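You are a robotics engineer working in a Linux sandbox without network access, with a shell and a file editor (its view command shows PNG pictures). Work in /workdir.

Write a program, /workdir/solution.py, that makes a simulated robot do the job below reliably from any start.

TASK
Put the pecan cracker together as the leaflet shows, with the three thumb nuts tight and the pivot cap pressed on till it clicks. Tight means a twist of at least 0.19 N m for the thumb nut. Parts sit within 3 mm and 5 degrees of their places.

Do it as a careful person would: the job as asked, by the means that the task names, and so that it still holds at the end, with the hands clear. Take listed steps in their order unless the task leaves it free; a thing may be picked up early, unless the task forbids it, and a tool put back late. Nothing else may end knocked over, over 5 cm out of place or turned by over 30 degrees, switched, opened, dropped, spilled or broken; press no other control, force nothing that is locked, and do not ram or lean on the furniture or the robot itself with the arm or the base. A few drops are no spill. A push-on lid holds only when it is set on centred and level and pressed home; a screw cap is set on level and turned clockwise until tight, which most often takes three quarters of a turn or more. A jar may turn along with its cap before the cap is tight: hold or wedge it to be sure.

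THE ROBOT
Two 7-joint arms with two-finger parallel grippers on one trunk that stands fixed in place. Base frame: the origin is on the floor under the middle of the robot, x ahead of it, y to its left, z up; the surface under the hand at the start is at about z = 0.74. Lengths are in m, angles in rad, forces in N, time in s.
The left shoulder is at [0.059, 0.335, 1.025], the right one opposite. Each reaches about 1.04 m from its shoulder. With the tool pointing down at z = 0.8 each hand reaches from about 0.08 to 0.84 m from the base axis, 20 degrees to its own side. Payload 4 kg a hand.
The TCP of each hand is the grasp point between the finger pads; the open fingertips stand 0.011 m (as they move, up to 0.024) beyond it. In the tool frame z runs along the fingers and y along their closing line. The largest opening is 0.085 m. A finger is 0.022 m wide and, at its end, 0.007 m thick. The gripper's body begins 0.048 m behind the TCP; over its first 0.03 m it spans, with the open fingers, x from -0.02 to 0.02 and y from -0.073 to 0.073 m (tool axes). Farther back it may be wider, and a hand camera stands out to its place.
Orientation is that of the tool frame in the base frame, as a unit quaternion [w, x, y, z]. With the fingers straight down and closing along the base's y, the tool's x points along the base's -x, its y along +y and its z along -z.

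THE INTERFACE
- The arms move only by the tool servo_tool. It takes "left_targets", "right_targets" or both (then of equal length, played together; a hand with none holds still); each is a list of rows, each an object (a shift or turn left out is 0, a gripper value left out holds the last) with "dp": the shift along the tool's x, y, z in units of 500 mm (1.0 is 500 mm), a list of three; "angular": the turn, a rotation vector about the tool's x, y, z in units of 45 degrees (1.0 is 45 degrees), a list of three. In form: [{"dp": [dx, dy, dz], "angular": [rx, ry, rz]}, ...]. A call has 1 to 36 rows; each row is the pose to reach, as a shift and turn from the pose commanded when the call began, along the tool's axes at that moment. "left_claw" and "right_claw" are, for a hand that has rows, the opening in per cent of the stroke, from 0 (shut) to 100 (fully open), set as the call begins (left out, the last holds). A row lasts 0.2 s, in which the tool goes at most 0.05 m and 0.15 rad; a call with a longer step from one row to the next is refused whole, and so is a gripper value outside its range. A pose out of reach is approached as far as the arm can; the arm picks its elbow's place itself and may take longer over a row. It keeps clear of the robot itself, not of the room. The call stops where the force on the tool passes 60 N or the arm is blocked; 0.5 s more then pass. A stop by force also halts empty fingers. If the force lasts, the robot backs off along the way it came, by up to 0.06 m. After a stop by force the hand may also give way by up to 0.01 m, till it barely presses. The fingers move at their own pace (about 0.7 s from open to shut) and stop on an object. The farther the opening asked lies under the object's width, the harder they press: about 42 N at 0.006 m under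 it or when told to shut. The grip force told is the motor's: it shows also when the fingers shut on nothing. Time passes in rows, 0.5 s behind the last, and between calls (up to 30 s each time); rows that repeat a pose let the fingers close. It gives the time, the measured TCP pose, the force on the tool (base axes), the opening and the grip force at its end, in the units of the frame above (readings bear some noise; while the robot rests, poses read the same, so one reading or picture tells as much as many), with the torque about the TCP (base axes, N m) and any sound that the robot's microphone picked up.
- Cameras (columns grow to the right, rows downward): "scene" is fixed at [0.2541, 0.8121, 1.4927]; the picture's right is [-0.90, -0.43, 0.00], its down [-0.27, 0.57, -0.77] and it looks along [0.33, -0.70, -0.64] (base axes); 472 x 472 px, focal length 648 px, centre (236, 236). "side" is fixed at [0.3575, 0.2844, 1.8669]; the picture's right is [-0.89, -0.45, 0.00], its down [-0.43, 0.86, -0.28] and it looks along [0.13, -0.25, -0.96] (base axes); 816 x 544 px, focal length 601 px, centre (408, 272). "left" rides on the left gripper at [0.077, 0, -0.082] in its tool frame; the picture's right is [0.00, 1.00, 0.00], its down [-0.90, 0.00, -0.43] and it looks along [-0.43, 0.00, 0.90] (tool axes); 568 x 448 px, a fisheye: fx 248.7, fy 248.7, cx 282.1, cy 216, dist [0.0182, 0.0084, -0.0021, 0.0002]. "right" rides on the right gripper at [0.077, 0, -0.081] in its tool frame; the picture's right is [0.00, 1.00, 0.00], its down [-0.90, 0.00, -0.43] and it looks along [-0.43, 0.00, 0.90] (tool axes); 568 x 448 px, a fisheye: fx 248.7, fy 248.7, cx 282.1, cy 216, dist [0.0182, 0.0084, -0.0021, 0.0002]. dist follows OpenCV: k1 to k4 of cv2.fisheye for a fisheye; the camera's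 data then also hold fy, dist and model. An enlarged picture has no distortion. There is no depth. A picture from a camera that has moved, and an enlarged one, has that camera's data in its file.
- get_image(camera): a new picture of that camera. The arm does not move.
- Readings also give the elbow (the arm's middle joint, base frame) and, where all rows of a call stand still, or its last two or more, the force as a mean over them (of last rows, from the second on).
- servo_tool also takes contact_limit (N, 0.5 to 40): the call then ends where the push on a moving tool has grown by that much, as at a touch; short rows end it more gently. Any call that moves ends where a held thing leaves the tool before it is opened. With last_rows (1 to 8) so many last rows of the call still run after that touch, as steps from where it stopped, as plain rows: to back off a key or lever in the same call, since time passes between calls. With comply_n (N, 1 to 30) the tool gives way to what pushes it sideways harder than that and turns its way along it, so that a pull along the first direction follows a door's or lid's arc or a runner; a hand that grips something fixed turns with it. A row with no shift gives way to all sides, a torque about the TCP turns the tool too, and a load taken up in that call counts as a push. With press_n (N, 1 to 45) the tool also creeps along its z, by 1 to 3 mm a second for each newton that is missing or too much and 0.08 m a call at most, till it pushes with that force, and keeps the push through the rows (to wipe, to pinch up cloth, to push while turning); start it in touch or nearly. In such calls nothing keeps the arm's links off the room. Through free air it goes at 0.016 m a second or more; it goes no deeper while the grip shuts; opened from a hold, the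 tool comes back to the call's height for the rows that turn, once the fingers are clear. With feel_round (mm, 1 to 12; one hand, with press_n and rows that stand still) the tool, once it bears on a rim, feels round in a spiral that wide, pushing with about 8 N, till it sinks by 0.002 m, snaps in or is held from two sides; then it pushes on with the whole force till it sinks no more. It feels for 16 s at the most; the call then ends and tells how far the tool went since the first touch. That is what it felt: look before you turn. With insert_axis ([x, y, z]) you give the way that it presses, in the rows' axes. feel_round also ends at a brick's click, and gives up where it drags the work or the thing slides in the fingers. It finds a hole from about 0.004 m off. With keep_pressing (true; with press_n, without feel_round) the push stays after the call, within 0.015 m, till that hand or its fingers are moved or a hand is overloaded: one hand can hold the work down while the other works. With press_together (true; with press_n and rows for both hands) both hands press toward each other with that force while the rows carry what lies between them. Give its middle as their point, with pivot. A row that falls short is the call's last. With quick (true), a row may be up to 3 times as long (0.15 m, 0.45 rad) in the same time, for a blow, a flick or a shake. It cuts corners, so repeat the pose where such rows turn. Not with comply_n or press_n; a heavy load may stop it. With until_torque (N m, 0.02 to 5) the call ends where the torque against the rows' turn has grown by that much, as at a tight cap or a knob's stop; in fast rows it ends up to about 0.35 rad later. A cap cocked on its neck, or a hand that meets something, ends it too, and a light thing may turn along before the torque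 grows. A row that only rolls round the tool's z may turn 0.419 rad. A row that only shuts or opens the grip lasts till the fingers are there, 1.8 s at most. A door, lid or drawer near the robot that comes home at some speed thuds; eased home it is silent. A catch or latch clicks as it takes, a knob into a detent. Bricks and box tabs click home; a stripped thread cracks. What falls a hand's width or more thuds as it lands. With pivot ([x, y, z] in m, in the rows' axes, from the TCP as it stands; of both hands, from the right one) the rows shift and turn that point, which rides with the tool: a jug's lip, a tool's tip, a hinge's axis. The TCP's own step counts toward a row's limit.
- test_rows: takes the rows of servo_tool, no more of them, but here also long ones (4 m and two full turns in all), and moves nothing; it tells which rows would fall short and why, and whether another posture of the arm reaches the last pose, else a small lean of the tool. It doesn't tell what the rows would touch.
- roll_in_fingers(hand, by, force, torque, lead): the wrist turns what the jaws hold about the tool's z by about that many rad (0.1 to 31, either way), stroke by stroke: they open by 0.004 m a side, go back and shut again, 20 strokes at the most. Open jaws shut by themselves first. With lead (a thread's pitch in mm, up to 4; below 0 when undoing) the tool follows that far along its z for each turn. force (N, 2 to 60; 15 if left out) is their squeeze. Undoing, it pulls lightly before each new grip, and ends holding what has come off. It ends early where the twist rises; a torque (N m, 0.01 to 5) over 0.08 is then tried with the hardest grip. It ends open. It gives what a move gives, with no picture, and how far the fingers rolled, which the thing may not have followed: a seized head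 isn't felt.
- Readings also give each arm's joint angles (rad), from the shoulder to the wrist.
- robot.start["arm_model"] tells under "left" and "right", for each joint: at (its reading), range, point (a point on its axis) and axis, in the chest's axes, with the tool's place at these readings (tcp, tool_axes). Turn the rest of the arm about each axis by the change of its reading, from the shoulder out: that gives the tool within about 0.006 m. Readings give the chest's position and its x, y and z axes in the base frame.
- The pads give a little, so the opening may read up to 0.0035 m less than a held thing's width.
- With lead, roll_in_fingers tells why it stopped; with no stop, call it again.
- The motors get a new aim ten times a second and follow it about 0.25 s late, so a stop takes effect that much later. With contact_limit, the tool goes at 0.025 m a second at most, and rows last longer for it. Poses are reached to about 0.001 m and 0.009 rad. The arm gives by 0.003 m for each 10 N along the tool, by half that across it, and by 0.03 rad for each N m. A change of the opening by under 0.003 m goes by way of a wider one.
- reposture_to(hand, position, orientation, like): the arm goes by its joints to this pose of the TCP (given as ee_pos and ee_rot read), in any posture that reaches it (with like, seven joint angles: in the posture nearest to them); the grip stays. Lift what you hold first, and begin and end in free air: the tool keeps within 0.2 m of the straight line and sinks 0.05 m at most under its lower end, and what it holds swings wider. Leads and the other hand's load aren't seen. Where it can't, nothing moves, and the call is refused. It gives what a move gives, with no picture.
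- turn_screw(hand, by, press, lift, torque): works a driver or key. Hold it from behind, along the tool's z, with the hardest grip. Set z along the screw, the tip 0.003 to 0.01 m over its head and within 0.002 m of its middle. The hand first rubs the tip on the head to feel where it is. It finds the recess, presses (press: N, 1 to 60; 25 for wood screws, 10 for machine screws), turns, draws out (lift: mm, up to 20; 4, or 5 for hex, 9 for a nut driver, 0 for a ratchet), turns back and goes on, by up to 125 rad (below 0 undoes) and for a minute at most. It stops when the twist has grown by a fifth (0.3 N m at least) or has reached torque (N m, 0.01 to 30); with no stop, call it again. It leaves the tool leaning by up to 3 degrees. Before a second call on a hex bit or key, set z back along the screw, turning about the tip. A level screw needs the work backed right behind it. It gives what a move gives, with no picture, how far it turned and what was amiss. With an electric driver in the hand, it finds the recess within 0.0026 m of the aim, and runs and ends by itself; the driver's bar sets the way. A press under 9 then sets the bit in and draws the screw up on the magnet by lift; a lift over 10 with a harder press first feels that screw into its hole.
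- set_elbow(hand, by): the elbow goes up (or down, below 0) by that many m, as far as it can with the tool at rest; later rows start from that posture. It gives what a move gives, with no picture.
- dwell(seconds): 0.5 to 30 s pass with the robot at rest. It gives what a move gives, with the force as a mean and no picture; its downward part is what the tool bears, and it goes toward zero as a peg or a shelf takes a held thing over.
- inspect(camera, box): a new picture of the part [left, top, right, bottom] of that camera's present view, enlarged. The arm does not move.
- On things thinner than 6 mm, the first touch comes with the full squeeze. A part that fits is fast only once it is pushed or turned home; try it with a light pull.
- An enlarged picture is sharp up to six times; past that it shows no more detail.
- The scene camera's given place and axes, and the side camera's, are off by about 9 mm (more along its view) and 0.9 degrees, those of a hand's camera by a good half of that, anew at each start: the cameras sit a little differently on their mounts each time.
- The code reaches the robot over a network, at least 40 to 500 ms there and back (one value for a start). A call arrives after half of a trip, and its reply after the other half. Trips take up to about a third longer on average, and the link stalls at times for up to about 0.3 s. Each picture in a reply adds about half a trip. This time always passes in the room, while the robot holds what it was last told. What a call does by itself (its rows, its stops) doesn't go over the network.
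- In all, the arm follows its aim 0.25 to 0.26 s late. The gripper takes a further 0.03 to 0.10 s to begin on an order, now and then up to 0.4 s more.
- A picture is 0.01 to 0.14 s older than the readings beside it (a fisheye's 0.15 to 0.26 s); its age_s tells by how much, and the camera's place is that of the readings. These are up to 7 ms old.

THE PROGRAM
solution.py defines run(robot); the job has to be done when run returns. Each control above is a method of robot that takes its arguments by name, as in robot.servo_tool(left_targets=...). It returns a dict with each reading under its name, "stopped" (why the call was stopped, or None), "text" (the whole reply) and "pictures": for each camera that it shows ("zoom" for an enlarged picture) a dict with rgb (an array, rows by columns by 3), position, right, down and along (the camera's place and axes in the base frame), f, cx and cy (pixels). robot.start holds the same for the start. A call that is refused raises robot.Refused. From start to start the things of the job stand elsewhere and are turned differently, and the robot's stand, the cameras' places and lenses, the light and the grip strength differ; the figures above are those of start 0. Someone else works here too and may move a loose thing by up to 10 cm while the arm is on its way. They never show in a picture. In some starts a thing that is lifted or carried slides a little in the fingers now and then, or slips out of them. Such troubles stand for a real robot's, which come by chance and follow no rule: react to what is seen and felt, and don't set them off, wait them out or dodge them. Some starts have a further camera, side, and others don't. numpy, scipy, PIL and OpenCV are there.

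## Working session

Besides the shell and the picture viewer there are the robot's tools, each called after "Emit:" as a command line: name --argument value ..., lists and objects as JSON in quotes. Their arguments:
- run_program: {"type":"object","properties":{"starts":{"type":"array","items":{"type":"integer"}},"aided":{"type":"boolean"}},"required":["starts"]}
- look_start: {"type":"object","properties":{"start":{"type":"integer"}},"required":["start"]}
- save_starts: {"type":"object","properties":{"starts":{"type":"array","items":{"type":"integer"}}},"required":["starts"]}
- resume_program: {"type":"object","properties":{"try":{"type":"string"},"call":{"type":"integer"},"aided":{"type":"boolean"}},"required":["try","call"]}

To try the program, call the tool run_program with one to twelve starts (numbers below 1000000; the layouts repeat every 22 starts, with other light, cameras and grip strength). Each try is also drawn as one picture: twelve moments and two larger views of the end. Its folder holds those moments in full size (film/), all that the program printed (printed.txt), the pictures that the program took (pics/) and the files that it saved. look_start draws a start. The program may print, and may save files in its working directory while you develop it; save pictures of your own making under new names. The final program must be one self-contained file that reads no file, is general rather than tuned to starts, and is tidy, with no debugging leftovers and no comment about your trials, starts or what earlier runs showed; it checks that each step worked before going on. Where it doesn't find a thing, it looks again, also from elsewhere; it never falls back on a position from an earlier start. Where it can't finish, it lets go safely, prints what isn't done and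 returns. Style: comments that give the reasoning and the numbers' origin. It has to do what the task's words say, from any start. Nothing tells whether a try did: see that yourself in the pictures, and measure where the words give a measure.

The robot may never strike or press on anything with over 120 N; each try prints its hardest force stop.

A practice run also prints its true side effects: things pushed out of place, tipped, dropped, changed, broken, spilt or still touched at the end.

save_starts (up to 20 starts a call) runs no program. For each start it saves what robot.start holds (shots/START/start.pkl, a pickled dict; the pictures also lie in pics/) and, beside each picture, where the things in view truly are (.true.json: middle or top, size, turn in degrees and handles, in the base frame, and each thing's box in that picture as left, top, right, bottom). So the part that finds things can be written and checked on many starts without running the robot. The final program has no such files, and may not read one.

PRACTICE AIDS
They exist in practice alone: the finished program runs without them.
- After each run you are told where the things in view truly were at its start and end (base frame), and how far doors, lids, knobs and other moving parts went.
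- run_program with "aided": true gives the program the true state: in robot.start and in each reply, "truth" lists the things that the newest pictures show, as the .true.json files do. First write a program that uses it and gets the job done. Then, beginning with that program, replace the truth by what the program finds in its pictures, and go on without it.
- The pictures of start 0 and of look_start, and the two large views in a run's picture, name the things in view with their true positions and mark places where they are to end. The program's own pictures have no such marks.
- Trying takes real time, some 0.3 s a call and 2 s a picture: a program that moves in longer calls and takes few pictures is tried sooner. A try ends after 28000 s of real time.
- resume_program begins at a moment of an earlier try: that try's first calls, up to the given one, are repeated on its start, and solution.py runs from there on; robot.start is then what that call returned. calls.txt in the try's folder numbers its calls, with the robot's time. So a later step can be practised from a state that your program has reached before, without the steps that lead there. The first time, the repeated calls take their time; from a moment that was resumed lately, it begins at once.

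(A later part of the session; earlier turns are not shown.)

```bash
cd /workdir && cat mk.sh && wc -l src/*.py dev/*.py && cat src/p1.py
```

```text
#!/bin/sh
cd /workdir; if [ "$1" = final ]; then cat src/p[1-5].py > solution.py; else cat src/p[1-5].py dev/log.py $1 > solution.py; fi; python -m py_compile solution.py && wc -l solution.py
   220 src/p1.py
   317 src/p2.py
   180 src/p3.py
   119 src/p4.py
   434 src/p5.py
    92 dev/base0.py
    23 dev/carry.py
   109 dev/em.py
    26 dev/exp1.py
    78 dev/geo.py
    11 dev/lay.py
    82 dev/log.py
    16 dev/mont.py
    69 dev/off.py
     7 dev/pk.py
    18 dev/reach.py
    16 dev/rect.py
    70 dev/refine.py
    19 dev/resume.py
    17 dev/run_a.py
    23 dev/run_s.py
    24 dev/sum.py
     7 dev/sv.py
    18 dev/t1.py
    14 dev/t10.py
    10 dev/t2.py
    14 dev/t3.py
    12 dev/t4.py
    20 dev/t5.py
    14 dev/t6.py
    11 dev/t7.py
    28 dev/t8.py
    23 dev/t9.py
  2141 total
"""Assemble the pecan cracker: find the parts with the hand cameras, then fit them one by one."""
import collections
import functools
import itertools

import cv2
import numpy as np
from scipy.sparse import csr_matrix
from scipy.spatial.transform import Rotation

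MM = 1e-3
DEG = np.pi / 180
TABLE = 0.74                       # height of the work surface, from the task's text
UP = np.array([0.0, 0.0, 1.0])


class Trouble(Exception):
    """A step didn't work; the text says which."""


# ---------------------------------------------------------------- poses (4 x 4 matrices)

def frame(place=(0, 0, 0), turn=(0, 0, 0)):
    T = np.eye(4)
    T[:3, :3], T[:3, 3] = Rotation.from_rotvec(turn).as_matrix(), place
    return T


def flat(x, y, z, yaw=0.0):
    return frame((x, y, z), (0, 0, yaw))


def shifted(T, by):
    return frame(by) @ T


def raised(T, by):
    return shifted(T, by * UP)


def levelled(T):
    """T with the axis that stands most upright set quite upright."""
    axis = T[:3, np.abs(T[2, :3]).argmax()]
    return nudged(T, np.r_[0, 0, 0, np.cross(axis * np.sign(axis[2]), UP)])


def on_table(T):
    return flat(*T[:2, 3], TABLE, lean_and_yaw(T)[1])


def apply(T, points):
    return np.asarray(points) @ T[:3, :3].T + T[:3, 3]


def rotvec(R):
    return Rotation.from_matrix(R[:3, :3]).as_rotvec()


def wrap(angle):
    return (angle + np.pi) % (2 * np.pi) - np.pi


def lean_and_yaw(R):
    """Split a rotation into a yaw and, after it, a lean (a level rotation vector)."""
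    axis = np.cross(UP, R[:3, 2])
    size = np.linalg.norm(axis)
    lean = axis / size * np.arctan2(size, R[2, 2]) if size > 1e-9 else np.zeros(3)
    rest = frame(turn=-lean)[:3, :3] @ R[:3, :3]
    return lean, np.arctan2(rest[1, 0], rest[0, 0])


def nudged(T, step):
    """T shifted by step[:3] and turned about its own origin by step[3:], in base axes."""
    out = frame(turn=step[3:]) @ T
    out[:3, 3] = T[:3, 3] + step[:3]
    return out


def difference(T, start):
    """The step that takes start to T, as nudged() takes it."""
    return np.r_[T[:3, 3] - start[:3, 3], rotvec(T[:3, :3] @ start[:3, :3].T)]


inv, norm = np.linalg.inv, np.linalg.norm
DOWN = np.diag([-1.0, 1.0, -1.0, 1.0])     # fingers down, the camera on the side of the base's -x


# ---------------------------------------------------------------- the arms

REACH = 0.725       # shoulder to wrist: the arm model gives 0.735 m stretched out, less a margin
WRIST = 0.309       # wrist centre to TCP, from the arm model
STROKE = 0.085


def fingertip(opening):
    """How far the fingertips stand beyond the TCP: an arc through the task's 11 mm (open) and 24 mm."""
    return np.interp(opening / MM, (0, 30, 47, 62, 77, 85), (24, 23.6, 21.5, 18.5, 14.2, 11)) * MM


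class Arm:
    """One arm with its gripper and camera.

    servo_tool counts from the pose last commanded, which no reading tells: the joints move in steps
    of 0.1 degrees, so the tool stands up to a millimetre beside it. A Kalman filter over the readings
    therefore keeps track of the commanded pose, and moves are worked out from that.
    """
    NOISE = np.diag([0.5 * MM] * 3 + [0.004] * 3) ** 2

    def __init__(self, robot, name):
        self.robot, self.name, self.side = robot, name, 1 if name == "left" else -1
        points = robot.start["arm_model"][name]["point"]
        self.shoulder = np.add(robot.start["chest position"], (*points[0][:2], points[1][2]))
        self.read(robot.start)
        self.aim, self.doubt = self.pose, self.NOISE
        self.lens = robot.start["pictures"][name]
        self.mounts = [inv(self.pose) @ camera_pose(self.lens)]
        self.fix = np.eye(4)       # from the camera's stated pose to its true one
        self.calibrated = False

    def read(self, reply):
        w, x, y, z = reply[self.name + "_ee_rot"]
        self.pose = frame(reply[self.name + "_ee_pos"], Rotation.from_quat((x, y, z, w)).as_rotvec())
        self.opening = reply[self.name + "_opening"]
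        self.force, self.torque = np.array(reply[self.name + "_force"]), np.array(reply[self.name + "_ft_torque"])
        self.joints = reply[self.name + "_joint angles"]
        self.reply = reply

    @property
    def mount(self):
        """The camera's stated pose in the tool frame, averaged, since the tool's readings are noisy."""
        return nudged(self.mounts[0], np.mean([difference(m, self.mounts[0]) for m in self.mounts], axis=0))

    def stretch(self, T):
        return norm(apply(T, (0, 0, -WRIST)) - self.shoulder)

    def drawn_in(self, T):
        """T, moved level toward the shoulder as far as it takes to reach it."""
        out = apply(T, (0, 0, -WRIST)) - self.shoulder
        excess = 1 - np.sqrt(REACH ** 2 - out[2] ** 2) / norm(out[:2])
        return shifted(T, -max(excess, 0) * out * (1, 1, 0))

    def bearing(self, point):
        return np.arctan2(*(point - self.shoulder)[1::-1])

    def winding(self, T):
        """The tool's heading against the arm's direction, in 0..2 pi; the last joint reads about pi less this."""
        return self.side * (lean_and_yaw(T @ DOWN)[1] - self.bearing(apply(T, (0, 0, -WRIST)))) % (2 * np.pi)

    def path(self, goals, step, swing=0.14):
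        """Rows from the commanded pose through the goals, turning the way that the last joint allows."""
        poses, here = [], self.aim
        wound = np.pi - self.joints[6]
        wound += wrap(self.winding(here) - wound)
        for goal in goals:
            # Near the last joint's stops the elbow swings to help: half a radian outward, hardly inward.
            ends = [w for w in self.winding(goal) + np.array([-2, 0, 2]) * np.pi if -0.5 < w < 2 * np.pi - 0.1
                    or abs(w - wound) < 0.2]
            end = min(ends, key=lambda w: abs(w - wound))
            (lean0, yaw0), (lean1, yaw1) = lean_and_yaw(here @ DOWN), lean_and_yaw(goal @ DOWN)
            turn = self.side * (end - wound)
            turn += wrap(yaw1 - yaw0 - turn)
            way = goal[:3, 3] - here[:3, 3]
            count = int(np.ceil(max(norm(way) / step, (abs(turn) + norm(lean1 - lean0)) / swing, 1e-6)))
            for u in np.arange(1, count + 1) / count:
                poses.append(frame(here[:3, 3] + u * way, lean0 + u * (lean1 - lean0))
                             @ flat(0, 0, 0, yaw0 + u * turn) @ DOWN)
            here, wound = goal, end
        return poses

    def play(self, poses, opening=None, **options):
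        """Send absolute poses as rows. Returns why the robot stopped early, or None."""
        if opening is not None:
            options[self.name + "_claw"] = float(np.clip(100 * opening / STROKE, 0, 100))
        for first in range(0, len(poses), 36):
            steps = [inv(self.aim) @ T for T in poses[first:first + 36]]
            rows = [{"dp": (s[:3, 3] / 0.5).tolist(), "angular": (rotvec(s) / (45 * DEG)).tolist()} for s in steps]
            self.read(self.robot.servo_tool(**{self.name + "_targets": rows}, **options))
            stopped = self.reply["stopped"] or ("out of reach" if "out of reach" in self.reply["text"] else None)
            if stopped:
                self.aim, self.doubt = self.pose, self.NOISE
                return stopped
            self.track(self.aim @ steps[-1])
        return None

    def track(self, aim):
        spread = np.eye(6)      # an error of the heading becomes one of place over the way gone
        spread[:3, 3:] = np.cross(np.eye(3), aim[:3, 3] - self.aim[:3, 3]).T
        self.aim, self.doubt = aim, spread @ self.doubt @ spread.T + self.NOISE / 100
        if norm(self.force) < 4:            # in contact the arm gives, and the reading misleads
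            gain = self.doubt @ inv(self.doubt + self.NOISE)
            self.aim = nudged(aim, gain @ difference(self.pose, aim))
            self.doubt = self.doubt - gain @ self.doubt

    def move(self, *goals, step=0.04, rest=2, **options):
        """Go through the goals and rest there for some rows: a picture is a row older than its reading."""
        poses = self.path(goals, step)
        return self.play(poses + poses[-1:] * rest, **options)

    def grip(self, opening):
        self.play([self.aim] * 3, opening)

    def look(self, point, radius):
        """An enlarged picture of what lies within radius of a point."""
        x, y, z = apply(inv(self.pose @ self.mount @ self.fix), point)
        off = np.arctan2(np.hypot(x, y), z)
        centre = np.array([self.lens["cx"], self.lens["cy"]]) + self.lens["f"] * off * np.array([x, y]) / np.hypot(x, y)
        size = np.array(self.lens["rgb"].shape[1::-1])
        half = np.clip(self.lens["f"] * np.arctan2(radius, norm((x, y, z))), 48, 170)    # 48 px: sixfold
        centre = np.clip(centre, half, size - half)
        reply = self.robot.inspect(camera=self.name, box=[int(v) for v in (*centre - half, *centre + half)])
        picture = reply["pictures"]["zoom"]
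        self.mounts.append(inv(self.pose) @ camera_pose(picture))
        return View(picture, self)


def camera_pose(picture):
    T = np.eye(4)
    axes = np.array([picture["right"], picture["down"], picture["along"]]).T
    T[:3, :3], T[:3, 3] = Rotation.from_matrix(axes).as_matrix(), picture["position"]
    return T
```

```bash
cd /workdir && cat src/p2.py
```

```text
# ---------------------------------------------------------------- shapes (given in mm)

def ring(x, y, r):
    a = np.arange(24) * 15 * DEG
    return np.c_[x + r * np.cos(a), y + r * np.sin(a)]


def outline(x0, x1, y0, y1, r=0, r1=None):
    """A rectangle, counterclockwise; its corners have the radius r, or r1 at the x1 end."""
    y0, y1 = sorted((y0, y1))
    if not r:
        return np.array([(x1, y1), (x0, y1), (x0, y0), (x1, y0)], float)
    r1 = r1 or r
    corners = (x1 - r1, y1 - r1, r1), (x0 + r, y1 - r, r), (x0 + r, y0 + r, r), (x1 - r1, y0 + r1, r1)
    return np.array([(x + q * np.cos(a), y + q * np.sin(a)) for k, (x, y, q) in enumerate(corners)
                     for a in (k + np.linspace(0, 1, 6)) * 90 * DEG])


def level(polygon, z):
    return np.c_[polygon, np.full(len(polygon), z)]


def prism(polygon, z0, z1):
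    return np.array([level(polygon, z0), level(polygon, z1)])


def box(x0, x1, y0, y1, z0, z1, r=0, r1=None):
    return prism(outline(x0, x1, y0, y1, r, r1), z0, z1)


def lathe(x, y, *profile):
    return np.array([level(ring(x, y, r), z) for r, z in profile])


def lying(solid):
    """A solid laid down so that its height runs along x."""
    return solid[..., [2, 0, 1]]


def unit(v):
    return v / (norm(v, axis=-1, keepdims=True) + 1e-12)


class Shape:
    """Convex solids, each a stack of polygons, and marks (outlines drawn on them).

    It keeps their faces as planes, and points along their edges with the normals of the two faces there.
    """

    def __init__(self, solids, marks=(), step=1.5):
        self.solids, self.marks, self.step, self.planes = solids, marks, step * MM, []
        edges = []      # start, end, the two normals, the solid's number
        for k, s in enumerate(solids):
            after, corners = np.roll(s, -1, 1), s.shape[1]
            sides = unit(np.cross(after[1:] - s[:-1], s[1:] - after[:-1]))
            top = unit(np.cross(s[0], after[0]).sum(0))
            faces = np.concatenate([np.tile(-top, (1, corners, 1)), sides, np.tile(top, (1, corners, 1))])
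            normals = np.vstack([*sides, -top, top])
            self.planes.append((normals, (normals * np.vstack([*s[:-1], s[0, 0], s[-1, 0]])).sum(1) * MM))
            for group in (s, after, faces[:-1], faces[1:]), (s[:-1], s[1:], np.roll(sides, 1, 1), sides):
                edges += [(*e, k) for e in zip(*(g.reshape(-1, 3) for g in group))]
        for mark in marks:
            face = unit(np.cross(mark, np.roll(mark, -1, 0)).sum(0))
            edges += [(a, b, face, 0 * face, -1) for a, b in zip(mark, np.roll(mark, -1, 0))]
        a, b, face1, face2, owner = (np.array(column) for column in zip(*edges))
        length = norm(b - a, axis=1)
        count = np.maximum(1, np.round(length / step)).astype(int)
        i = np.repeat(np.arange(len(a)), count)
        along = np.concatenate([(np.arange(n) + 0.5) / n for n in count])
        points = (a[i] + (b - a)[i] * along[:, None]) * MM
        keep = np.ones(len(i), bool)
        for k, (normals, offsets) in enumerate(self.planes):      # no edge shows where two solids join
            keep &= ((points @ normals.T - offsets).max(1) > 0.1 * MM) | (owner[i] == k) | (owner[i] < 0)
        i, self.points = i[keep], points[keep]
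        self.tangents, self.weights = unit(b - a)[i], (length / count)[i] / step
        self.face1, self.face2 = face1[i], face2[i]
        self.sharp = (self.face1 * self.face2).sum(1) < 0.85      # else a facet of a round surface
        self.middle = (self.points.min(0) + self.points.max(0)) / 2
        self.radius = norm(self.points - self.middle, axis=1).max()
        self.corners = np.vstack([s.reshape(-1, 3) for s in solids]) * MM
        self.probes = np.vstack([self.points[::2], [s.mean((0, 1)) * MM for s in solids]])      # to test for overlap

    def laid(self, turn):
        """The pose in which, so turned, it lies on z = 0 (to the whole mm) with its middle over the origin."""
        T = frame(turn=turn)
        return shifted(T, -np.r_[apply(T, self.middle)[:2], apply(T, self.corners)[:, 2].min().round(3)])

    def facing(self, eye):
        """Of each edge point, how many of its two faces are turned to the eye; with one it is an outline."""
        return sum((eye @ n.T > (self.points * n).sum(1)).astype(int) for n in (self.face1, self.face2))

    def hides(self, eye, points, margin=-0.15 * MM):
        hidden = np.zeros(len(points), bool)
        for normals, offsets in self.planes:      # clip the line of sight against each solid
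            a, b = points @ normals.T - offsets - margin, eye @ normals.T - offsets - margin
            t = a / np.where(a == b, 1, a - b)
            hidden |= np.where(a > 0, np.where(b > 0, 2, t), 0).max(1) < np.where((a <= 0) & (b > 0), t, 1).min(1)
        return hidden

    def gap(self, points):
        """How far the nearest of the points lies outside (near corners somewhat less)."""
        return min((points @ normals.T - offsets).max(1).min() for normals, offsets in self.planes)


# All sizes below were measured in enlarged pictures of the parts, taken from several sides.

def bed_shape():
    """Origin under the middle of the slab, x toward the lever; the ram's line is y = 12."""
    slab = [level(outline(c - 144.8, 144.8 - c, c - 55.7, 55.7 - c, 11.8 - c), z)
            for c, z in ((1.4, 2.4), (0, 3.8), (0, 12.4), (1.4, 13.8))]
    solids = [np.array(slab), box(-140.9, -129.1, -9.75, 33.75, 13.8, 31.2),
              lathe(-113, 12, (3, 14), (3, 51.45), (2, 53)), lathe(84, -18, (5, 13.8), (5, 41.3), (3.7, 43.3))]
    for s in 1, -1:
        solids += [box(x0, x1, 12 + s * y0, 12 + s * y1, 13.8, top) for x0, x1, y0, y1, top in (
            (-25.65, 5.8, 10.8, 37.65, 33.9), (-129.1, -100.4, 15.8, 21.75, 21.4), (-88.3, -31.8, 23.8, 27.8, 20.5),
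            (-92.2, -88.3, 16.3, 27.8, 20.5), (-31.8, -26.5, 16.3, 27.8, 20.5))]
        solids += [lathe(-10, 12 + s * 28, (3, 33.9), (3, 56.1), (2, 57.65)),
                   lathe(128.9, -18 + s * 19.5, (3.7, 13.8), (3.7, 23.4), (2.2, 25.4))]
    return Shape(solids, [level(outline(-129.25, -38.85, -49.2, -32.85), 14.3)])


def pin(x, y):
    return lathe(x, y, (4, 19.5), (4, 36.7), (1.85, 40))


def hole(x, r, z):
    """The rim of a hole; at z = 0 it faces down."""
    return level(ring(x, 0, r), z)[::1 if z else -1]


@functools.cache
def hand_shape(opening, whole=True):
    """The gripper at an opening (whole mm) in the tool frame; else its fingers alone, as its camera sees them."""
    tip, half = fingertip(opening * MM) / MM, opening / 2
    solids = [box(-20, 20, -half - 31, half + 31, -78, -48)]
    for s in 1, -1:
        solids += [box(-11, 11, s * half, s * (half + 7), tip - 37.5, tip),
                   np.array([level(outline(-11, 11, s * half, s * (half + out)), z)
                             for out, z in ((31, -48), (14, tip - 12))])]
    if whole:
        solids += [box(-40, 40, -40, 40, -300, -78), box(40, 100, -45, 45, -120, -72)]
    return Shape(solids, step=3)


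BED = bed_shape()
SLAB = Shape(BED.solids[:1], step=3)
ANVIL = Shape([box(-14.8, 14.8, -14.9, 14.9, -0.3, 25.5, 0.9), lying(lathe(0, 10.1, (9.1, 14.8), (9.1, 26.9)))],
              [hole(0, 3.9, 25.5), hole(0, 3.9, 0)])
RAM = Shape([box(-59.7, 8.1, -9.8, 9.8, 0.2, 19.3), lying(lathe(0, 9.75, (8.9, -71.8), (8.9, -59.7))), pin(0, 0)])
KEEPER = Shape([box(-38, 38, -13.8, 13.8, 0, 9.3, 2.9)], [hole(-28, 3.8, 9.6), hole(28, 3.8, 9.6)])
BAR = Shape([box(-40.4, 39.9, -9.45, 9.45, -0.2, 9.45, 4.5, 9.4)], [hole(-30, 4.7, 10), hole(30, 4.7, 10)])
GUARD = Shape([lying(prism(np.array([(22.9, 0), (22.9, 32.7), (15.6, 39.7), (-15.6, 39.7), (-22.9, 32.7), (-22.9, 0)]),
                           -27.3, 27.3))])
NUT = Shape([lathe(0, 0, (12.15, 5.35), (12.15, 15.05)), lathe(0, 0, (7, 0), (7, 5.35))], [hole(0, 3.2, 15.15), hole(0, 3.2, 0)])
CAP = Shape([lathe(0, 0, (9.95, 0.15), (9.85, 10.9), (8, 15.45))], [hole(0, 8, 15.45), hole(0, 5.5, 0)])
LEVER = Shape([lathe(0, 0, (12.9, 0), (12.9, 19.6)), box(-8.8, 8.8, -8.8, 38.8, 0, 19.6, 8.7), pin(0, 30),
               box(0, 84.2, -5.8, 5.8, 2, 15),
               lying(lathe(0, 11, (8, 84.2), (9.4, 90), (9.4, 140), (8, 151), (3, 156)))], [hole(0, 5.5, 19.9)])
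TRAY = Shape([box(-94.5, 94.5, -49.5, 49.5, 0, 4, 10)] + [box(-87, 87, s * 44.5, s * 49.3, 4, 9.5) for s in (1, -1)]
             + [box(x, x + 4.8, -42, 42, 4, 9.5) for x in (-94.3, 89.5)])


def on_page(points):
    """From (across, up the page) to the leaflet's frame; the page leans back by 30 degrees."""
    return np.array(points) @ [(1, 0, 0), (0, 0.495, 0.869)] + (0, -0.3, 2.2)


LEAFLET = Shape([lying(prism(np.array([(0, 2), (193, 2), (150, 265)]), -210, 210))],
                [on_page(outline(*panel)) for panel in ((-100, 0, 8, 183), (101, 202, 8, 95), (-200, 101, 95, 183),
                                                        (107, 175, 33, 58))], step=3)


# ---------------------------------------------------------------- seeing

class View:
    """One enlarged (so undistorted) picture from a hand camera."""

    def __init__(self, picture, arm):
        self.arm, self.stated, self.f = arm, camera_pose(picture), picture["f"]
        self.centre = np.array([picture["cx"], picture["cy"]]) - 0.5
        self.tool, self.hand = self.stated @ inv(arm.mount), hand_shape(round(arm.opening / MM), False)
        # Logarithms make an edge as strong in shade as in light; the offset keeps the grain of black down.
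        r, g, b = np.log(cv2.GaussianBlur(picture["rgb"].astype(np.float32), (0, 0), 0.8) + 25).transpose(2, 0, 1)
        self.image = np.dstack([(r + g + b) / 3, 2 * (r - g), b - (r + g) / 2])
        light = self.image[..., 0]
        low, high = np.percentile(light, (65, 90))
        self.image -= np.median(self.image[(light >= low) & (light <= high)], axis=0)     # the table becomes 0, 0, 0
        self.plans = {}

    @property
    def pose(self):
        return self.stated @ self.arm.fix

    def project(self, points):
        local = apply(inv(self.pose), points)
        return self.f * local[..., :2] / np.maximum(local[..., 2:], MM) + self.centre

    def sees(self, points, things=()):
        """Which points are in the picture, and hidden neither by the hand nor by things (shape, pose)."""
        pixels = self.project(points)
        seen = ((pixels > 4) & (pixels < np.array(self.image.shape[1::-1]) - 5)).all(1)
        for shape, T, margin in [(self.hand, self.tool, 1.5 * MM)] + [(*thing, 0.2 * MM) for thing in things]:
            back = inv(T)
            seen[seen] = ~shape.hides(apply(back, self.pose[:3, 3]), apply(back, points[seen]), margin)
        return seen

    def sample(self, pixels):
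        pixels = pixels.astype(np.float32)
        return cv2.remap(self.image, pixels[..., 0], pixels[..., 1], cv2.INTER_LINEAR, borderMode=cv2.BORDER_REPLICATE)

    def edges(self, shape, T, things, reach):
        """Look for the shape's visible edges within reach of where they should be.

        Returns a dict of arrays: the points, each edge's normal in the picture and how far along it
        (pixels) and how strong the edge found is.
        """
        eye = apply(inv(T), self.pose[:3, 3])
        facing = shape.facing(eye)
        i = np.flatnonzero((facing == 1) | (facing == 2) & shape.sharp)
        i = i[self.sees(apply(T, shape.points[i]), things)]
        i = i[~shape.hides(eye, shape.points[i])]
        if len(i) < 6:
            return None
        points = apply(T, shape.points[i])
        pixels = self.project(points)
        along = unit(self.project(points + shape.tangents[i] @ T[:3, :3].T * 0.1 * MM) - pixels)
        across = along[:, ::-1] * (-1, 1)
        scale = self.f / apply(inv(self.pose), points)[:, 2]        # pixels a metre
        span = max(2.0, reach * np.median(scale))
        steps = np.arange(-int(span) - 3, int(span) + 4)
        profile = np.mean([self.sample((pixels + k * along)[:, None] + across[:, None] * steps[:, None])
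                           for k in (-1.5, 0, 1.5)], axis=0)
        slope = norm(profile[:, 2:] - profile[:, :-2], axis=2) / 2
        before, here, after, steps = slope[:, :-2], slope[:, 1:-1], slope[:, 2:], steps[2:-2]
        merit = (here >= before) * (here > after) * np.sqrt(here) * np.exp(-0.5 * (steps / (0.6 * span)) ** 2)
        best = np.arange(len(i)), merit.argmax(1)
        before, here, after = before[best], here[best], after[best]
        between = np.clip(0.5 * (before - after) / np.minimum(before - 2 * here + after, -1e-9), -0.5, 0.5)
        return dict(points=points, across=across, scale=scale, off=steps[best[1]] + between, weight=shape.weights[i],
                    strength=here * (merit[best] > 0), rim=facing[i] == 1)

    def plan(self, cell):
        """The picture redrawn on the table's plane: its first cell's place, colours, validity and edges by direction."""
        key = cell, self.arm.fix.tobytes()
        if key not in self.plans:
            corners = np.array([(0, 0), (0, 1), (1, 0), (1, 1)]) * self.image.shape[1::-1]
            rays = np.c_[(corners - self.centre) / self.f, np.ones(4)] @ self.pose[:3, :3].T
            ground = self.pose[:2, 3] + rays[:, :2] * (self.pose[2, 3] - TABLE) / np.maximum(-rays[:, 2:], 0.3)
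            low, high = np.maximum(ground.min(0), WORKTOP[0]), np.minimum(ground.max(0), WORKTOP[1])
            x, y = np.meshgrid(*(np.arange(a, max(b, a + 0.02), cell / 2) for a, b in zip(low, high)), indexing="ij")
            points = np.dstack([x, y, np.full(x.shape, TABLE)])
            size = y.shape[1] // 2, y.shape[0] // 2
            fine = self.sample(self.project(points[:2 * size[1], :2 * size[0]]))
            colours = cv2.resize(fine, size, interpolation=cv2.INTER_AREA)
            rough = points[::6, ::6]
            valid = self.sees(rough.reshape(-1, 3)).reshape(rough.shape[:2]).astype(np.uint8)
            valid = cv2.erode(np.kron(valid, np.ones((3, 3), np.uint8)), np.ones((3, 3)))[:size[1], :size[0]]
            gx, gy = (cv2.Sobel(colours, cv2.CV_32F, *d) / 8 for d in ((0, 1), (1, 0)))
            twice = ((gx + 1j * gy) ** 2).sum(2)       # squared, so that an edge's two senses add up
            strength = np.sqrt(np.abs(twice))
            strength = strength ** 2 / (strength ** 2 + 0.03 ** 2) * valid
            ways = [strength * np.cos(np.angle(twice) - k * np.pi / 6).clip(0) ** 4 for k in range(12)]
            ways = np.array([cv2.dilate(w.astype(np.float32), np.ones((2, 2))) for w in ways] + [valid], np.float32)
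            self.plans[key] = low + cell / 4, colours, ways
        return self.plans[key]


MOUNT_DOUBT = np.array([5 * MM, 5 * MM, 12 * MM] + [0.7 * DEG] * 3)      # the task's figures; most along the view
WORKTOP = np.array([(0.22, -0.68), (1.10, 0.68)])      # the part of the table that either hand can get at


def fit(shape, T, views, doubt, reaches, things=(), axes=np.eye(3), calibrate=False):
    """Move a shape until its edges lie on those in the views.

    doubt is how far T may be off (mm along, then degrees about the axes); reaches are the ever narrower
    search widths (mm). With calibrate, the cameras' mounts are corrected along with it. Returns the pose,
    the share of the outline that was found where it should be, and the length of outline seen.
    """
    start, arms = T, list({view.arm: 0 for view in views}) if calibrate else []
    turn = np.kron(np.eye(2), axes)
    prior = np.diag(np.r_[np.zeros(6), np.tile(1 / MOUNT_DOUBT, len(arms))] ** 2)
    prior[:6, :6] = turn @ np.diag((np.multiply(doubt, [MM] * 3 + [DEG] * 3)) ** -2.0) @ turn.T
    for reach in np.multiply(reaches, MM):
        rows, found = [], []
        for view in views:
            e = view.edges(shape, T, things, reach)
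            if e is None:
                continue
            local = apply(inv(view.pose), e["points"])
            slope = np.c_[e["across"], -(e["across"] * local[:, :2]).sum(1) / local[:, 2]]
            base = slope @ view.pose[:3, :3].T
            row = np.zeros((len(local), len(prior)))
            row[:, :6] = np.c_[base, np.cross(e["points"] - T[:3, 3], base)]
            if calibrate:
                k = 6 + 6 * arms.index(view.arm)
                row[:, k:k + 6] = -np.c_[slope, np.cross(local, slope)]
            rows.append(row)
            found.append(e)
        if not rows:
            return T, 0.0, 0.0
        J, e = np.vstack(rows), {key: np.concatenate([f[key] for f in found]) for key in found[0]}
        off, blur = e["off"] / e["scale"], np.maximum(0.2 * MM, 0.5 / e["scale"])
        gone = np.concatenate([difference(T, start)] + [difference(arm.fix, np.eye(4)) for arm in arms])
        step = np.zeros(len(prior))
        for _ in range(6):
            width = np.maximum(blur, reach / 4)
            w = e["weight"] * np.minimum(e["strength"] / 0.05, 1) ** 2 / (1 + ((off - J @ step) / width) ** 2)
            w /= (3 * width) ** 2       # neighbouring points err alike, so each counts for little
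            step = np.linalg.solve(J.T @ (J * w[:, None]) + prior, J.T @ (w * off) - prior @ gone)
        T = nudged(T, step[:6])
        for k, arm in enumerate(arms, 1):
            arm.fix = arm.fix @ frame(step[6 * k:6 * k + 3], step[6 * k + 3:6 * k + 6])
    good = np.minimum(e["strength"] / 0.02, 1) ** 2 / (1 + ((off - J @ step) / (2.5 * blur)) ** 4)
    weight = e["weight"] * e["rim"]
    return T, (good * weight).sum() / (weight.sum() + 1e-9), weight.sum() * shape.step
```

```bash
cd /workdir && cat src/p3.py src/p4.py
```

```text
# ---------------------------------------------------------------- finding things

# Paints as boxes in a View's three channels (lightness, red against green, blue), measured under many lights.
GREEN = [((-1.3, -0.9, -0.2), (-0.3, -0.25, 0.2))]
RED = [((-1.4, 0.5, -0.8), (0.1, 2.5, 0.0))]
GOLD = [((-1.3, -0.25, -1.1), (0.4, 0.7, -0.2)), ((0.08, -0.3, -0.3), (0.6, 0.3, 0.2))]      # or glaring
BLACK = [((-2.0, -0.22, -0.1), (-0.5, 0.2, 0.2))]
GREY = [((-1.2, -0.2, -0.1), (-0.4, 0.15, 0.2))]
STEEL = [((-0.75, -0.25, -0.12), (0.6, 0.15, 0.25))]
CLEAR = [((-0.5, -0.22, -0.08), (0.0, -0.04, 0.12))]
PRINT = [((-1.6, -0.9, -0.3), (-0.2, -0.1, 0.2))]
TILE = 16


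class Kind:
    """What a sort of thing looks like.

    That is its shape and paint, the turn after which it looks the same, the grid on which it's searched (mm),
    and the ways it may lie after a fall (in quarter turns about its x and y).
    """

    def __init__(self, name, shape, paint, period=360, cell=2.0, falls=(), spots=None, yaws=None):
        self.name, self.shape, self.paint, self.period, self.cell = name, shape, paint, period * DEG, cell * MM
        self.rough, self.yaws = Shape(shape.solids, shape.marks, step=2.5 * cell), yaws
        self.rests = [shape.laid(np.array([x, y, 0]) * np.pi / 2) for x, y in ((0, 0), *falls)]
        corners = shape.solids[0].reshape(-1, 3)
        if spots is None:
            spots = (0.38 * corners.mean(0) + 0.62 * corners)[np.linspace(0, len(corners) - 1, 12).astype(int)]
        self.spots = spots * MM       # where the paint should show

    def painted(self, colours):
        return np.any([((colours > low) & (colours < high)).all(-1) for low, high in self.paint], axis=0)

    def search(self, view, cover, rest):
        """Slide the outline over the view at every yaw; the best (score, pose) of each tile of the table."""
        origin, colours, ways = view.plan(self.cell)
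        paint = (self.painted(colours) * ways[-1]).astype(np.float32)
        pad = TILE + int(2 * self.shape.radius / self.cell)
        layers = np.pad(np.concatenate([ways, paint[None]]), ((0, 0), (pad, pad), (pad, pad)))
        windows = np.lib.stride_tricks.sliding_window_view(layers, (TILE, TILE), axis=(1, 2))
        around = np.ones((TILE + int(self.shape.radius / self.cell),) * 2)
        worth = cv2.dilate(cv2.dilate(paint, np.ones((3, 3))) * ways[:-1].max(0), around)
        period = self.period if abs(rest[2, 2]) > 0.5 else 2 * np.pi
        count = int(period * self.shape.radius / (3 * self.cell)) + 1
        yaws = np.linspace(0, period, count, endpoint=False) if self.yaws is None else self.yaws
        poses, eye = np.array([flat(0, 0, 0, yaw) @ rest for yaw in yaws]), view.pose[:3, 3]
        turns = poses[:, :3, :3]
        points, spots = (np.array([apply(T, p) for T in poses]) for p in (self.rough.points, self.spots))
        tangents = self.rough.tangents @ turns.transpose(0, 2, 1)

        def cells(p):      # where points show on the table's plane, as corners of windows
            ground = eye[:2] + (p - eye)[..., :2] * (eye[2] - TABLE) / np.maximum(eye[2] - p[..., 2:], 0.01)
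            index = np.ceil((ground - origin) / self.cell).astype(int) + pad - TILE // 2
            return np.clip(index, 0, np.subtract(windows.shape[1:3], 1)).T

        tiles = np.argwhere(worth[TILE // 2::TILE, TILE // 2::TILE] > 0.5) * TILE + TILE // 2
        centres = level(origin + tiles * self.cell, TABLE)
        corners = centres[:, None] + level(outline(-1, 1, -1, 1) * TILE * self.cell / 2, 5 * MM)
        found = []
        for centre in centres[view.sees(corners.reshape(-1, 3), cover).reshape(-1, 4).any(1)]:
            yaw, k = np.nonzero(self.rough.facing(((eye - centre - poses[:, None, :3, 3]) @ turns)[:, 0]) == 1)
            p, t = points[yaw, k] + centre, tangents[yaw, k]
            along = t[:, :2] + t[:, 2:] * (p - eye)[:, :2] / np.maximum(eye[2] - p[:, 2:], 0.01)
            way = np.round(np.arctan2(along[:, 0], -along[:, 1]) / (15 * DEG)).astype(int) % 12
            i, j = cells(p)
            weight = (self.rough.weights[k] * norm(along, axis=1).clip(0, 1)).astype(np.float32)
            share = csr_matrix((weight, (yaw, np.arange(len(k)))))       # adds up each yaw's points
            least = min(0.7, 0.06 / self.shape.radius) * (share @ np.ones(len(k)))       # big things may be cut off
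            seen = np.maximum(share @ windows[12, i, j, TILE // 2, TILE // 2], least)
            score = share @ windows[way, i, j].reshape(len(k), -1) / seen[:, None]
            i, j = cells(spots + centre)
            score += 0.3 * (windows[13, i, j].mean(0).reshape(score.shape) - 1)
            best, di, dj = np.unravel_index(score.argmax(), (len(turns), TILE, TILE))
            place = centre + np.array([di - TILE // 2, dj - TILE // 2, 0]) * self.cell
            found.append((score.max(), shifted(poses[best], place), eye))
        return found

    def rate(self, T, views, cover, doubt, reaches, axes=np.eye(3)):
        """Fit from T. Returns a score from 0 to 1 (edges and paint are right, and enough shows) and the pose."""
        T, quality, seen = fit(self.shape, T, views, doubt, reaches, cover, axes)
        points = apply(T, self.spots)
        hits = np.concatenate([self.painted(view.sample(view.project(points)[None])[0])[view.sees(points, cover)]
                               for view in views])
        paint = hits.mean() if len(hits) else 0.7
        return quality * min(1, 0.3 + paint) * min(1, seen / min(4 * self.shape.radius, 0.12)), T

    def settle(self, T, views, cover, reaches):
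        """Fit a thing that lies level; what looks nearly the same when turned is tried that way too."""
        turns = [np.eye(4)]
        if self.name in ("ram", "bar"):
            turns.append(flat(*2 * self.shape.middle[:2], 0, np.pi))
        if self.name == "anvil":
            turns += [flat(0, 0, 0, k * np.pi / 2) for k in (1, 2, 3)]
        doubt = (10, 10, 0.3, 0.2, 0.2, 10) if views[0].arm.calibrated else (10, 10, 12, 1, 1, 10)
        return max((self.rate(T @ turn, views, cover, doubt, reaches) for turn in turns), key=first)

    def alike(self, T):
        """The poses in which it looks the same as in T."""
        return [T @ flat(0, 0, 0, yaw) for yaw in np.arange(0, 6.2, self.period or 20 * DEG)]

    def apart(self, A, B):
        """The distance and the angle between two of its poses."""
        step = difference(A, B)
        turn = wrap(lean_and_yaw(inv(B) @ A)[1] * 2 * np.pi / self.period) * self.period / 2 / np.pi if self.period else 0
        return norm(step[:3]), max(abs(turn), np.arccos(min(1, A[:3, 2] @ B[:3, 2])))


def first(pair):
    return pair[0]


class Thing:
    def __init__(self, kind, pose):
        self.kind, self.name, self.shape, self.pose = kind, kind.name, kind.shape, pose
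        self.step = None        # once it sits on the bed, the leaflet's step that put it there

    @property
    def middle(self):
        return apply(self.pose, self.shape.middle)

    def gap(self, shape, T):
        """The room between this thing and another shape, if under 3 cm; below 0 they overlap."""
        ours, theirs = apply(self.pose, self.shape.corners), apply(T, shape.corners)
        apart = np.maximum(ours.min(0) - theirs.max(0), theirs.min(0) - ours.max(0)).max()
        if apart > 0.03:
            return apart
        between = inv(self.pose) @ T
        return min(self.shape.gap(apply(between, shape.probes)), shape.gap(apply(inv(between), self.shape.probes)))


KINDS = {kind.name: kind for kind in (
    Kind("bed", BED, GREEN, cell=5),
    Kind("leaflet", LEAFLET, PRINT, cell=6, yaws=np.arange(-110, -69, 2.5) * DEG,       # it faces the reader
         spots=on_page([(-180, 25), (-55, 27), (30, 52), (60, 42), (160, 55), (115, 55), (-175, 115), (-75, 115)])),
    Kind("lever", LEVER, RED, cell=3), Kind("tray", TRAY, GREY, 180, cell=4), Kind("bar", BAR, GOLD),
    Kind("keeper", KEEPER, BLACK, 180), Kind("ram", RAM, STEEL, falls=[(1, 0), (-1, 0)]),
    Kind("anvil", ANVIL, STEEL, falls=[(2, 0), (1, 0), (-1, 0), (0, -1)]),
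    Kind("guard", GUARD, CLEAR, 180, falls=[(2, 0), (1, 0), (0, 1)]),
    Kind("nut", NUT, GOLD, 0, 1.5, [(2, 0), (0, 1)]), Kind("cap", CAP, BLACK, 0, 1.5, [(2, 0), (0, 1)]))}


def cover_of(things):
    """What can hide a thing: all but the clear guard."""
    return [(thing.shape, thing.pose) for thing in things if thing.name != "guard"]


def floor_at(point, things):
    """How high over the table a small thing would lie here: in the tray, or on the bed's slab."""
    for thing in things:
        if thing.name in ("tray", "bed") and thing.shape.hides(
                apply(inv(thing.pose), point + UP), apply(inv(thing.pose), [(*point[:2], TABLE)]))[0]:
            return thing.shape.solids[0][..., 2].max() * MM
    return 0.0


def matches(kind, views, others, rest):
    """Yields (score, pose) for the likeliest few places of a kind lying so, where no other thing is."""
    cover, cell, tried = cover_of(others), kind.cell / MM, []
    large = [(shape, T) for shape, T in cover if shape.radius > 0.12]
    for score, T, eye in sorted((c for view in views for c in kind.search(view, large, rest)), key=first, reverse=True):
        if score < 0.3 or len(tried) == 5:
            return
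        middle = apply(T, kind.shape.middle)
        T = shifted(T, (eye - middle) * floor_at(middle, others) / (eye - middle)[2])       # along the line of sight
        if any(kind.apart(T, other) < (4 * kind.cell,) for other in tried) or any(
                thing.gap(kind.shape, T) < -4 * MM for thing in others if thing.name != "tray"):
            continue
        tried.append(T)
        match = kind.settle(T, views, cover, (2.5 * cell, 1.5 * cell, cell, 1.5))
        yield match
        if match[0] > 0.85:
            return


def find(kind, views, others, fallen=False):
    """The best match for a kind as (score, pose), or None. Unless it may have fallen, it's taken to be upright."""
    found = [match for rest in kind.rests[:None if fallen else 1] for match in matches(kind, views, others, rest)]
    return max((match for match in found if match[0] > 0.4), key=first, default=None)


# ---------------------------------------------------------------- planning

class Grip:
    """A way to take a part: the fingertips' middle (mm, in its frame), the hand's heading, the width held."""

    def __init__(self, tips, heading, width, cost=0.0):
        self.tips, self.heading, self.width, self.cost = np.multiply(tips, MM), heading * DEG, width * MM, cost

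    def tool(self, turned, tilt):
        """The tool in the part's frame, tilted about its closing line; no corner of a pad sinks by that."""
        corner = 11 * MM * np.sin(tilt)
        return (flat(*self.tips, self.heading + turned) @ frame((-corner, 0, abs(corner)), (0, tilt, 0))
                @ DOWN @ frame((0, 0, -fingertip(self.width))))


# The first grip of each part is the one that suits its place on the bed. The others close at right angles
# to it: a part beyond the upright hand's reach can only be taken by a hand that leans toward the robot.
GRIPS = {
    "anvil": [Grip((0, 0, 11), 0, 29.8), Grip((6, 0, 4), 90, 41.9, 3)],
    "ram": [Grip((-5, 0, 3), 0, 19.4), Grip((-32, 0, 3), 0, 19.4, 1), Grip((0, 0, 21.5), 90, 8, 4)],
    "keeper": [Grip((0, 0, 2.2), 0, 27.8), Grip((0, 0, 2.2), 90, 75.8, 1.5)],
    "lever": [Grip((27, 0, 3), 0, 11.6), Grip((62, 0, 3), 0, 11.6, 1), Grip((0, 26, 3), 90, 17.6, 3)],
    "bar": [Grip((0, 0, 2.2), 0, 18.7), Grip((0, 0, 2.2), 90, 79.6, 5)],
    "guard": [Grip((0, 0, 14), 0, 45.8), Grip((0, 0, 14), 90, 54.6, 4)],
    "nut": [Grip((0, 0, 4), 0, 25.4), Grip((0, 0, 8), 0, 25.4, 2.5)],
    "cap": [Grip((0, 0, 3), 0, 20), Grip((0, 0, 7.5), 0, 20, 3)]}
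TILTS = np.array([0, 4, -4, 8, -8, 12, -12, 17, -17, 22, 28, 34, 40, 46, 52]) * DEG
HOVER = 0.06            # the hand looks from this far above where it will grip or let go
SLACK = 7 * MM          # the fingers let go by opening this much
Plan = collections.namedtuple("Plan", "cost arm grip take put")       # take and put are poses of the tool


def fingers(opening):
    return hand_shape(round(min(opening, STROKE) / MM))


def room(shape, T, things):
    return min([thing.gap(shape, T) for thing in things], default=1.0)


def awkwardness(arm, T, opening, things, hover=HOVER):
    """What speaks against a pose of the hand; infinite where it's out of reach or would touch something."""
    stretch, twist = max(arm.stretch(T), arm.stretch(raised(T, hover))), abs(arm.winding(T) - np.pi)
    wrist = apply(T, (0, 0, -WRIST))
    inward = T[:2, 2] @ unit((arm.shoulder - wrist)[:2])          # a tool that points back bends the wrist most
    if stretch > REACH or twist > np.pi - 0.3 or inward > 0.3 or arm.side * wrist[1] < -0.25:
        return np.inf
    hand = fingers(opening)
    gap = room(hand, T, things)
    if gap < 0.8 * MM or apply(T, hand.corners)[:, 2].min() < TABLE + MM:
        return np.inf
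    return (max(0, 1 - gap / (8 * MM)) * 3 + max(0, stretch - 0.68) * 20 + max(0, twist - 2.4)
            + max(0, -arm.side * wrist[1]) * 4 + abs(T[2, 1]) * 30)


@functools.cache
def holds(name):
    """Each grip of a part with the tool's pose on it and a cost, cheapest first, where only the pads touch."""
    part = Thing(KINDS[name], np.eye(4))
    options = [(grip.cost + abs(tilt) / (5 * DEG), grip, grip.tool(turned, tilt)) for grip in GRIPS[name]
               for turned in (0, np.pi)[:1 + (part.kind.period > 4)] for tilt in TILTS]
    return sorted((o for o in options if part.gap(fingers(o[1].width + 4 * MM), o[2]) > MM), key=first)


def best_plan(arms, part, things, place=None):
    """The cheapest way to take a part and, if a place is given, to put it there with the same grip."""
    best = Plan(np.inf, None, None, None, None)
    ends = [(resting(part.pose), 10 * MM)] + [(place, SLACK)] * (place is not None)
    for (cost, grip, hold), arm in itertools.product(holds(part.name), arms):
        poses = []
        for pose, slack in ends:
            if cost >= best.cost:
                break
            more, T = min(((awkwardness(arm, T @ hold, grip.width + slack, things), T @ hold)
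                           for T in part.kind.alike(pose)), key=first)
            cost += more
            poses.append(T)
        if cost < best.cost:
            best = Plan(cost, arm, grip, poses[0], poses[-1])
    return best


def free_spots(part, things, arm, hold):
    """Yields clear poses on the table, near enough for either hand, for a part that this arm holds so."""
    grid = sorted(itertools.product(np.arange(0.34, 0.64, 0.03), np.arange(-0.3, 0.31, 0.03)),
                  key=lambda p: np.hypot(p[0] - 0.4, p[1]))
    facing = lean_and_yaw(hold @ DOWN)[1]
    for x, y in grid:
        if room(NUT, flat(x, y, TABLE), things) < 0.03:
            continue
        for winding in np.array([180, 135, 225, 90, 270, 45, 315]) * DEG:
            yaw = arm.bearing(np.array([x, y, 0])) + arm.side * winding - facing
            T = flat(x, y, TABLE, yaw) @ frame(-part.shape.middle * (1, 1, 0))
            if room(part.shape, T, things) >= 0.03 and awkwardness(arm, T @ hold, STROKE, things) < 2:
                yield T


def route(arm, goal, things, load=None):
    """Poses that lead to the goal: up, across and down, as low as leaves room for the hand and its load.

    The load is a part's shape and its pose in the tool frame.
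    """
    bodies = [(fingers(STROKE if load is None else arm.opening), np.eye(4))] + [load] * (load is not None)

    def lowest(T):
        return min(apply(T @ offset, shape.corners)[:, 2].min() for shape, offset in bodies) - TABLE

    def clear(T):
        return lowest(T) > 0.02 and all(room(shape, T @ offset, things) > 8 * MM for shape, offset in bodies)

    for front, height in itertools.product((np.inf, 0.66, 0.56), (0.05, 0.075, 0.11, 0.15)):
        a, b = (arm.drawn_in(raised(T, max(0, height - lowest(T)))) for T in (arm.aim, goal))
        back = [shifted(T, (min(0, front - T[0, 3]), 0, 0)) for T in (a, b)]        # away from the leaflet
        across = [T for T in arm.path([a, *back, b], 0.02)[len(arm.path([a], 0.02)):]]
        if all(clear(T) for T in across):
            return [a, *back, b, goal]
    raise Trouble("there is no clear way for the hand")
```

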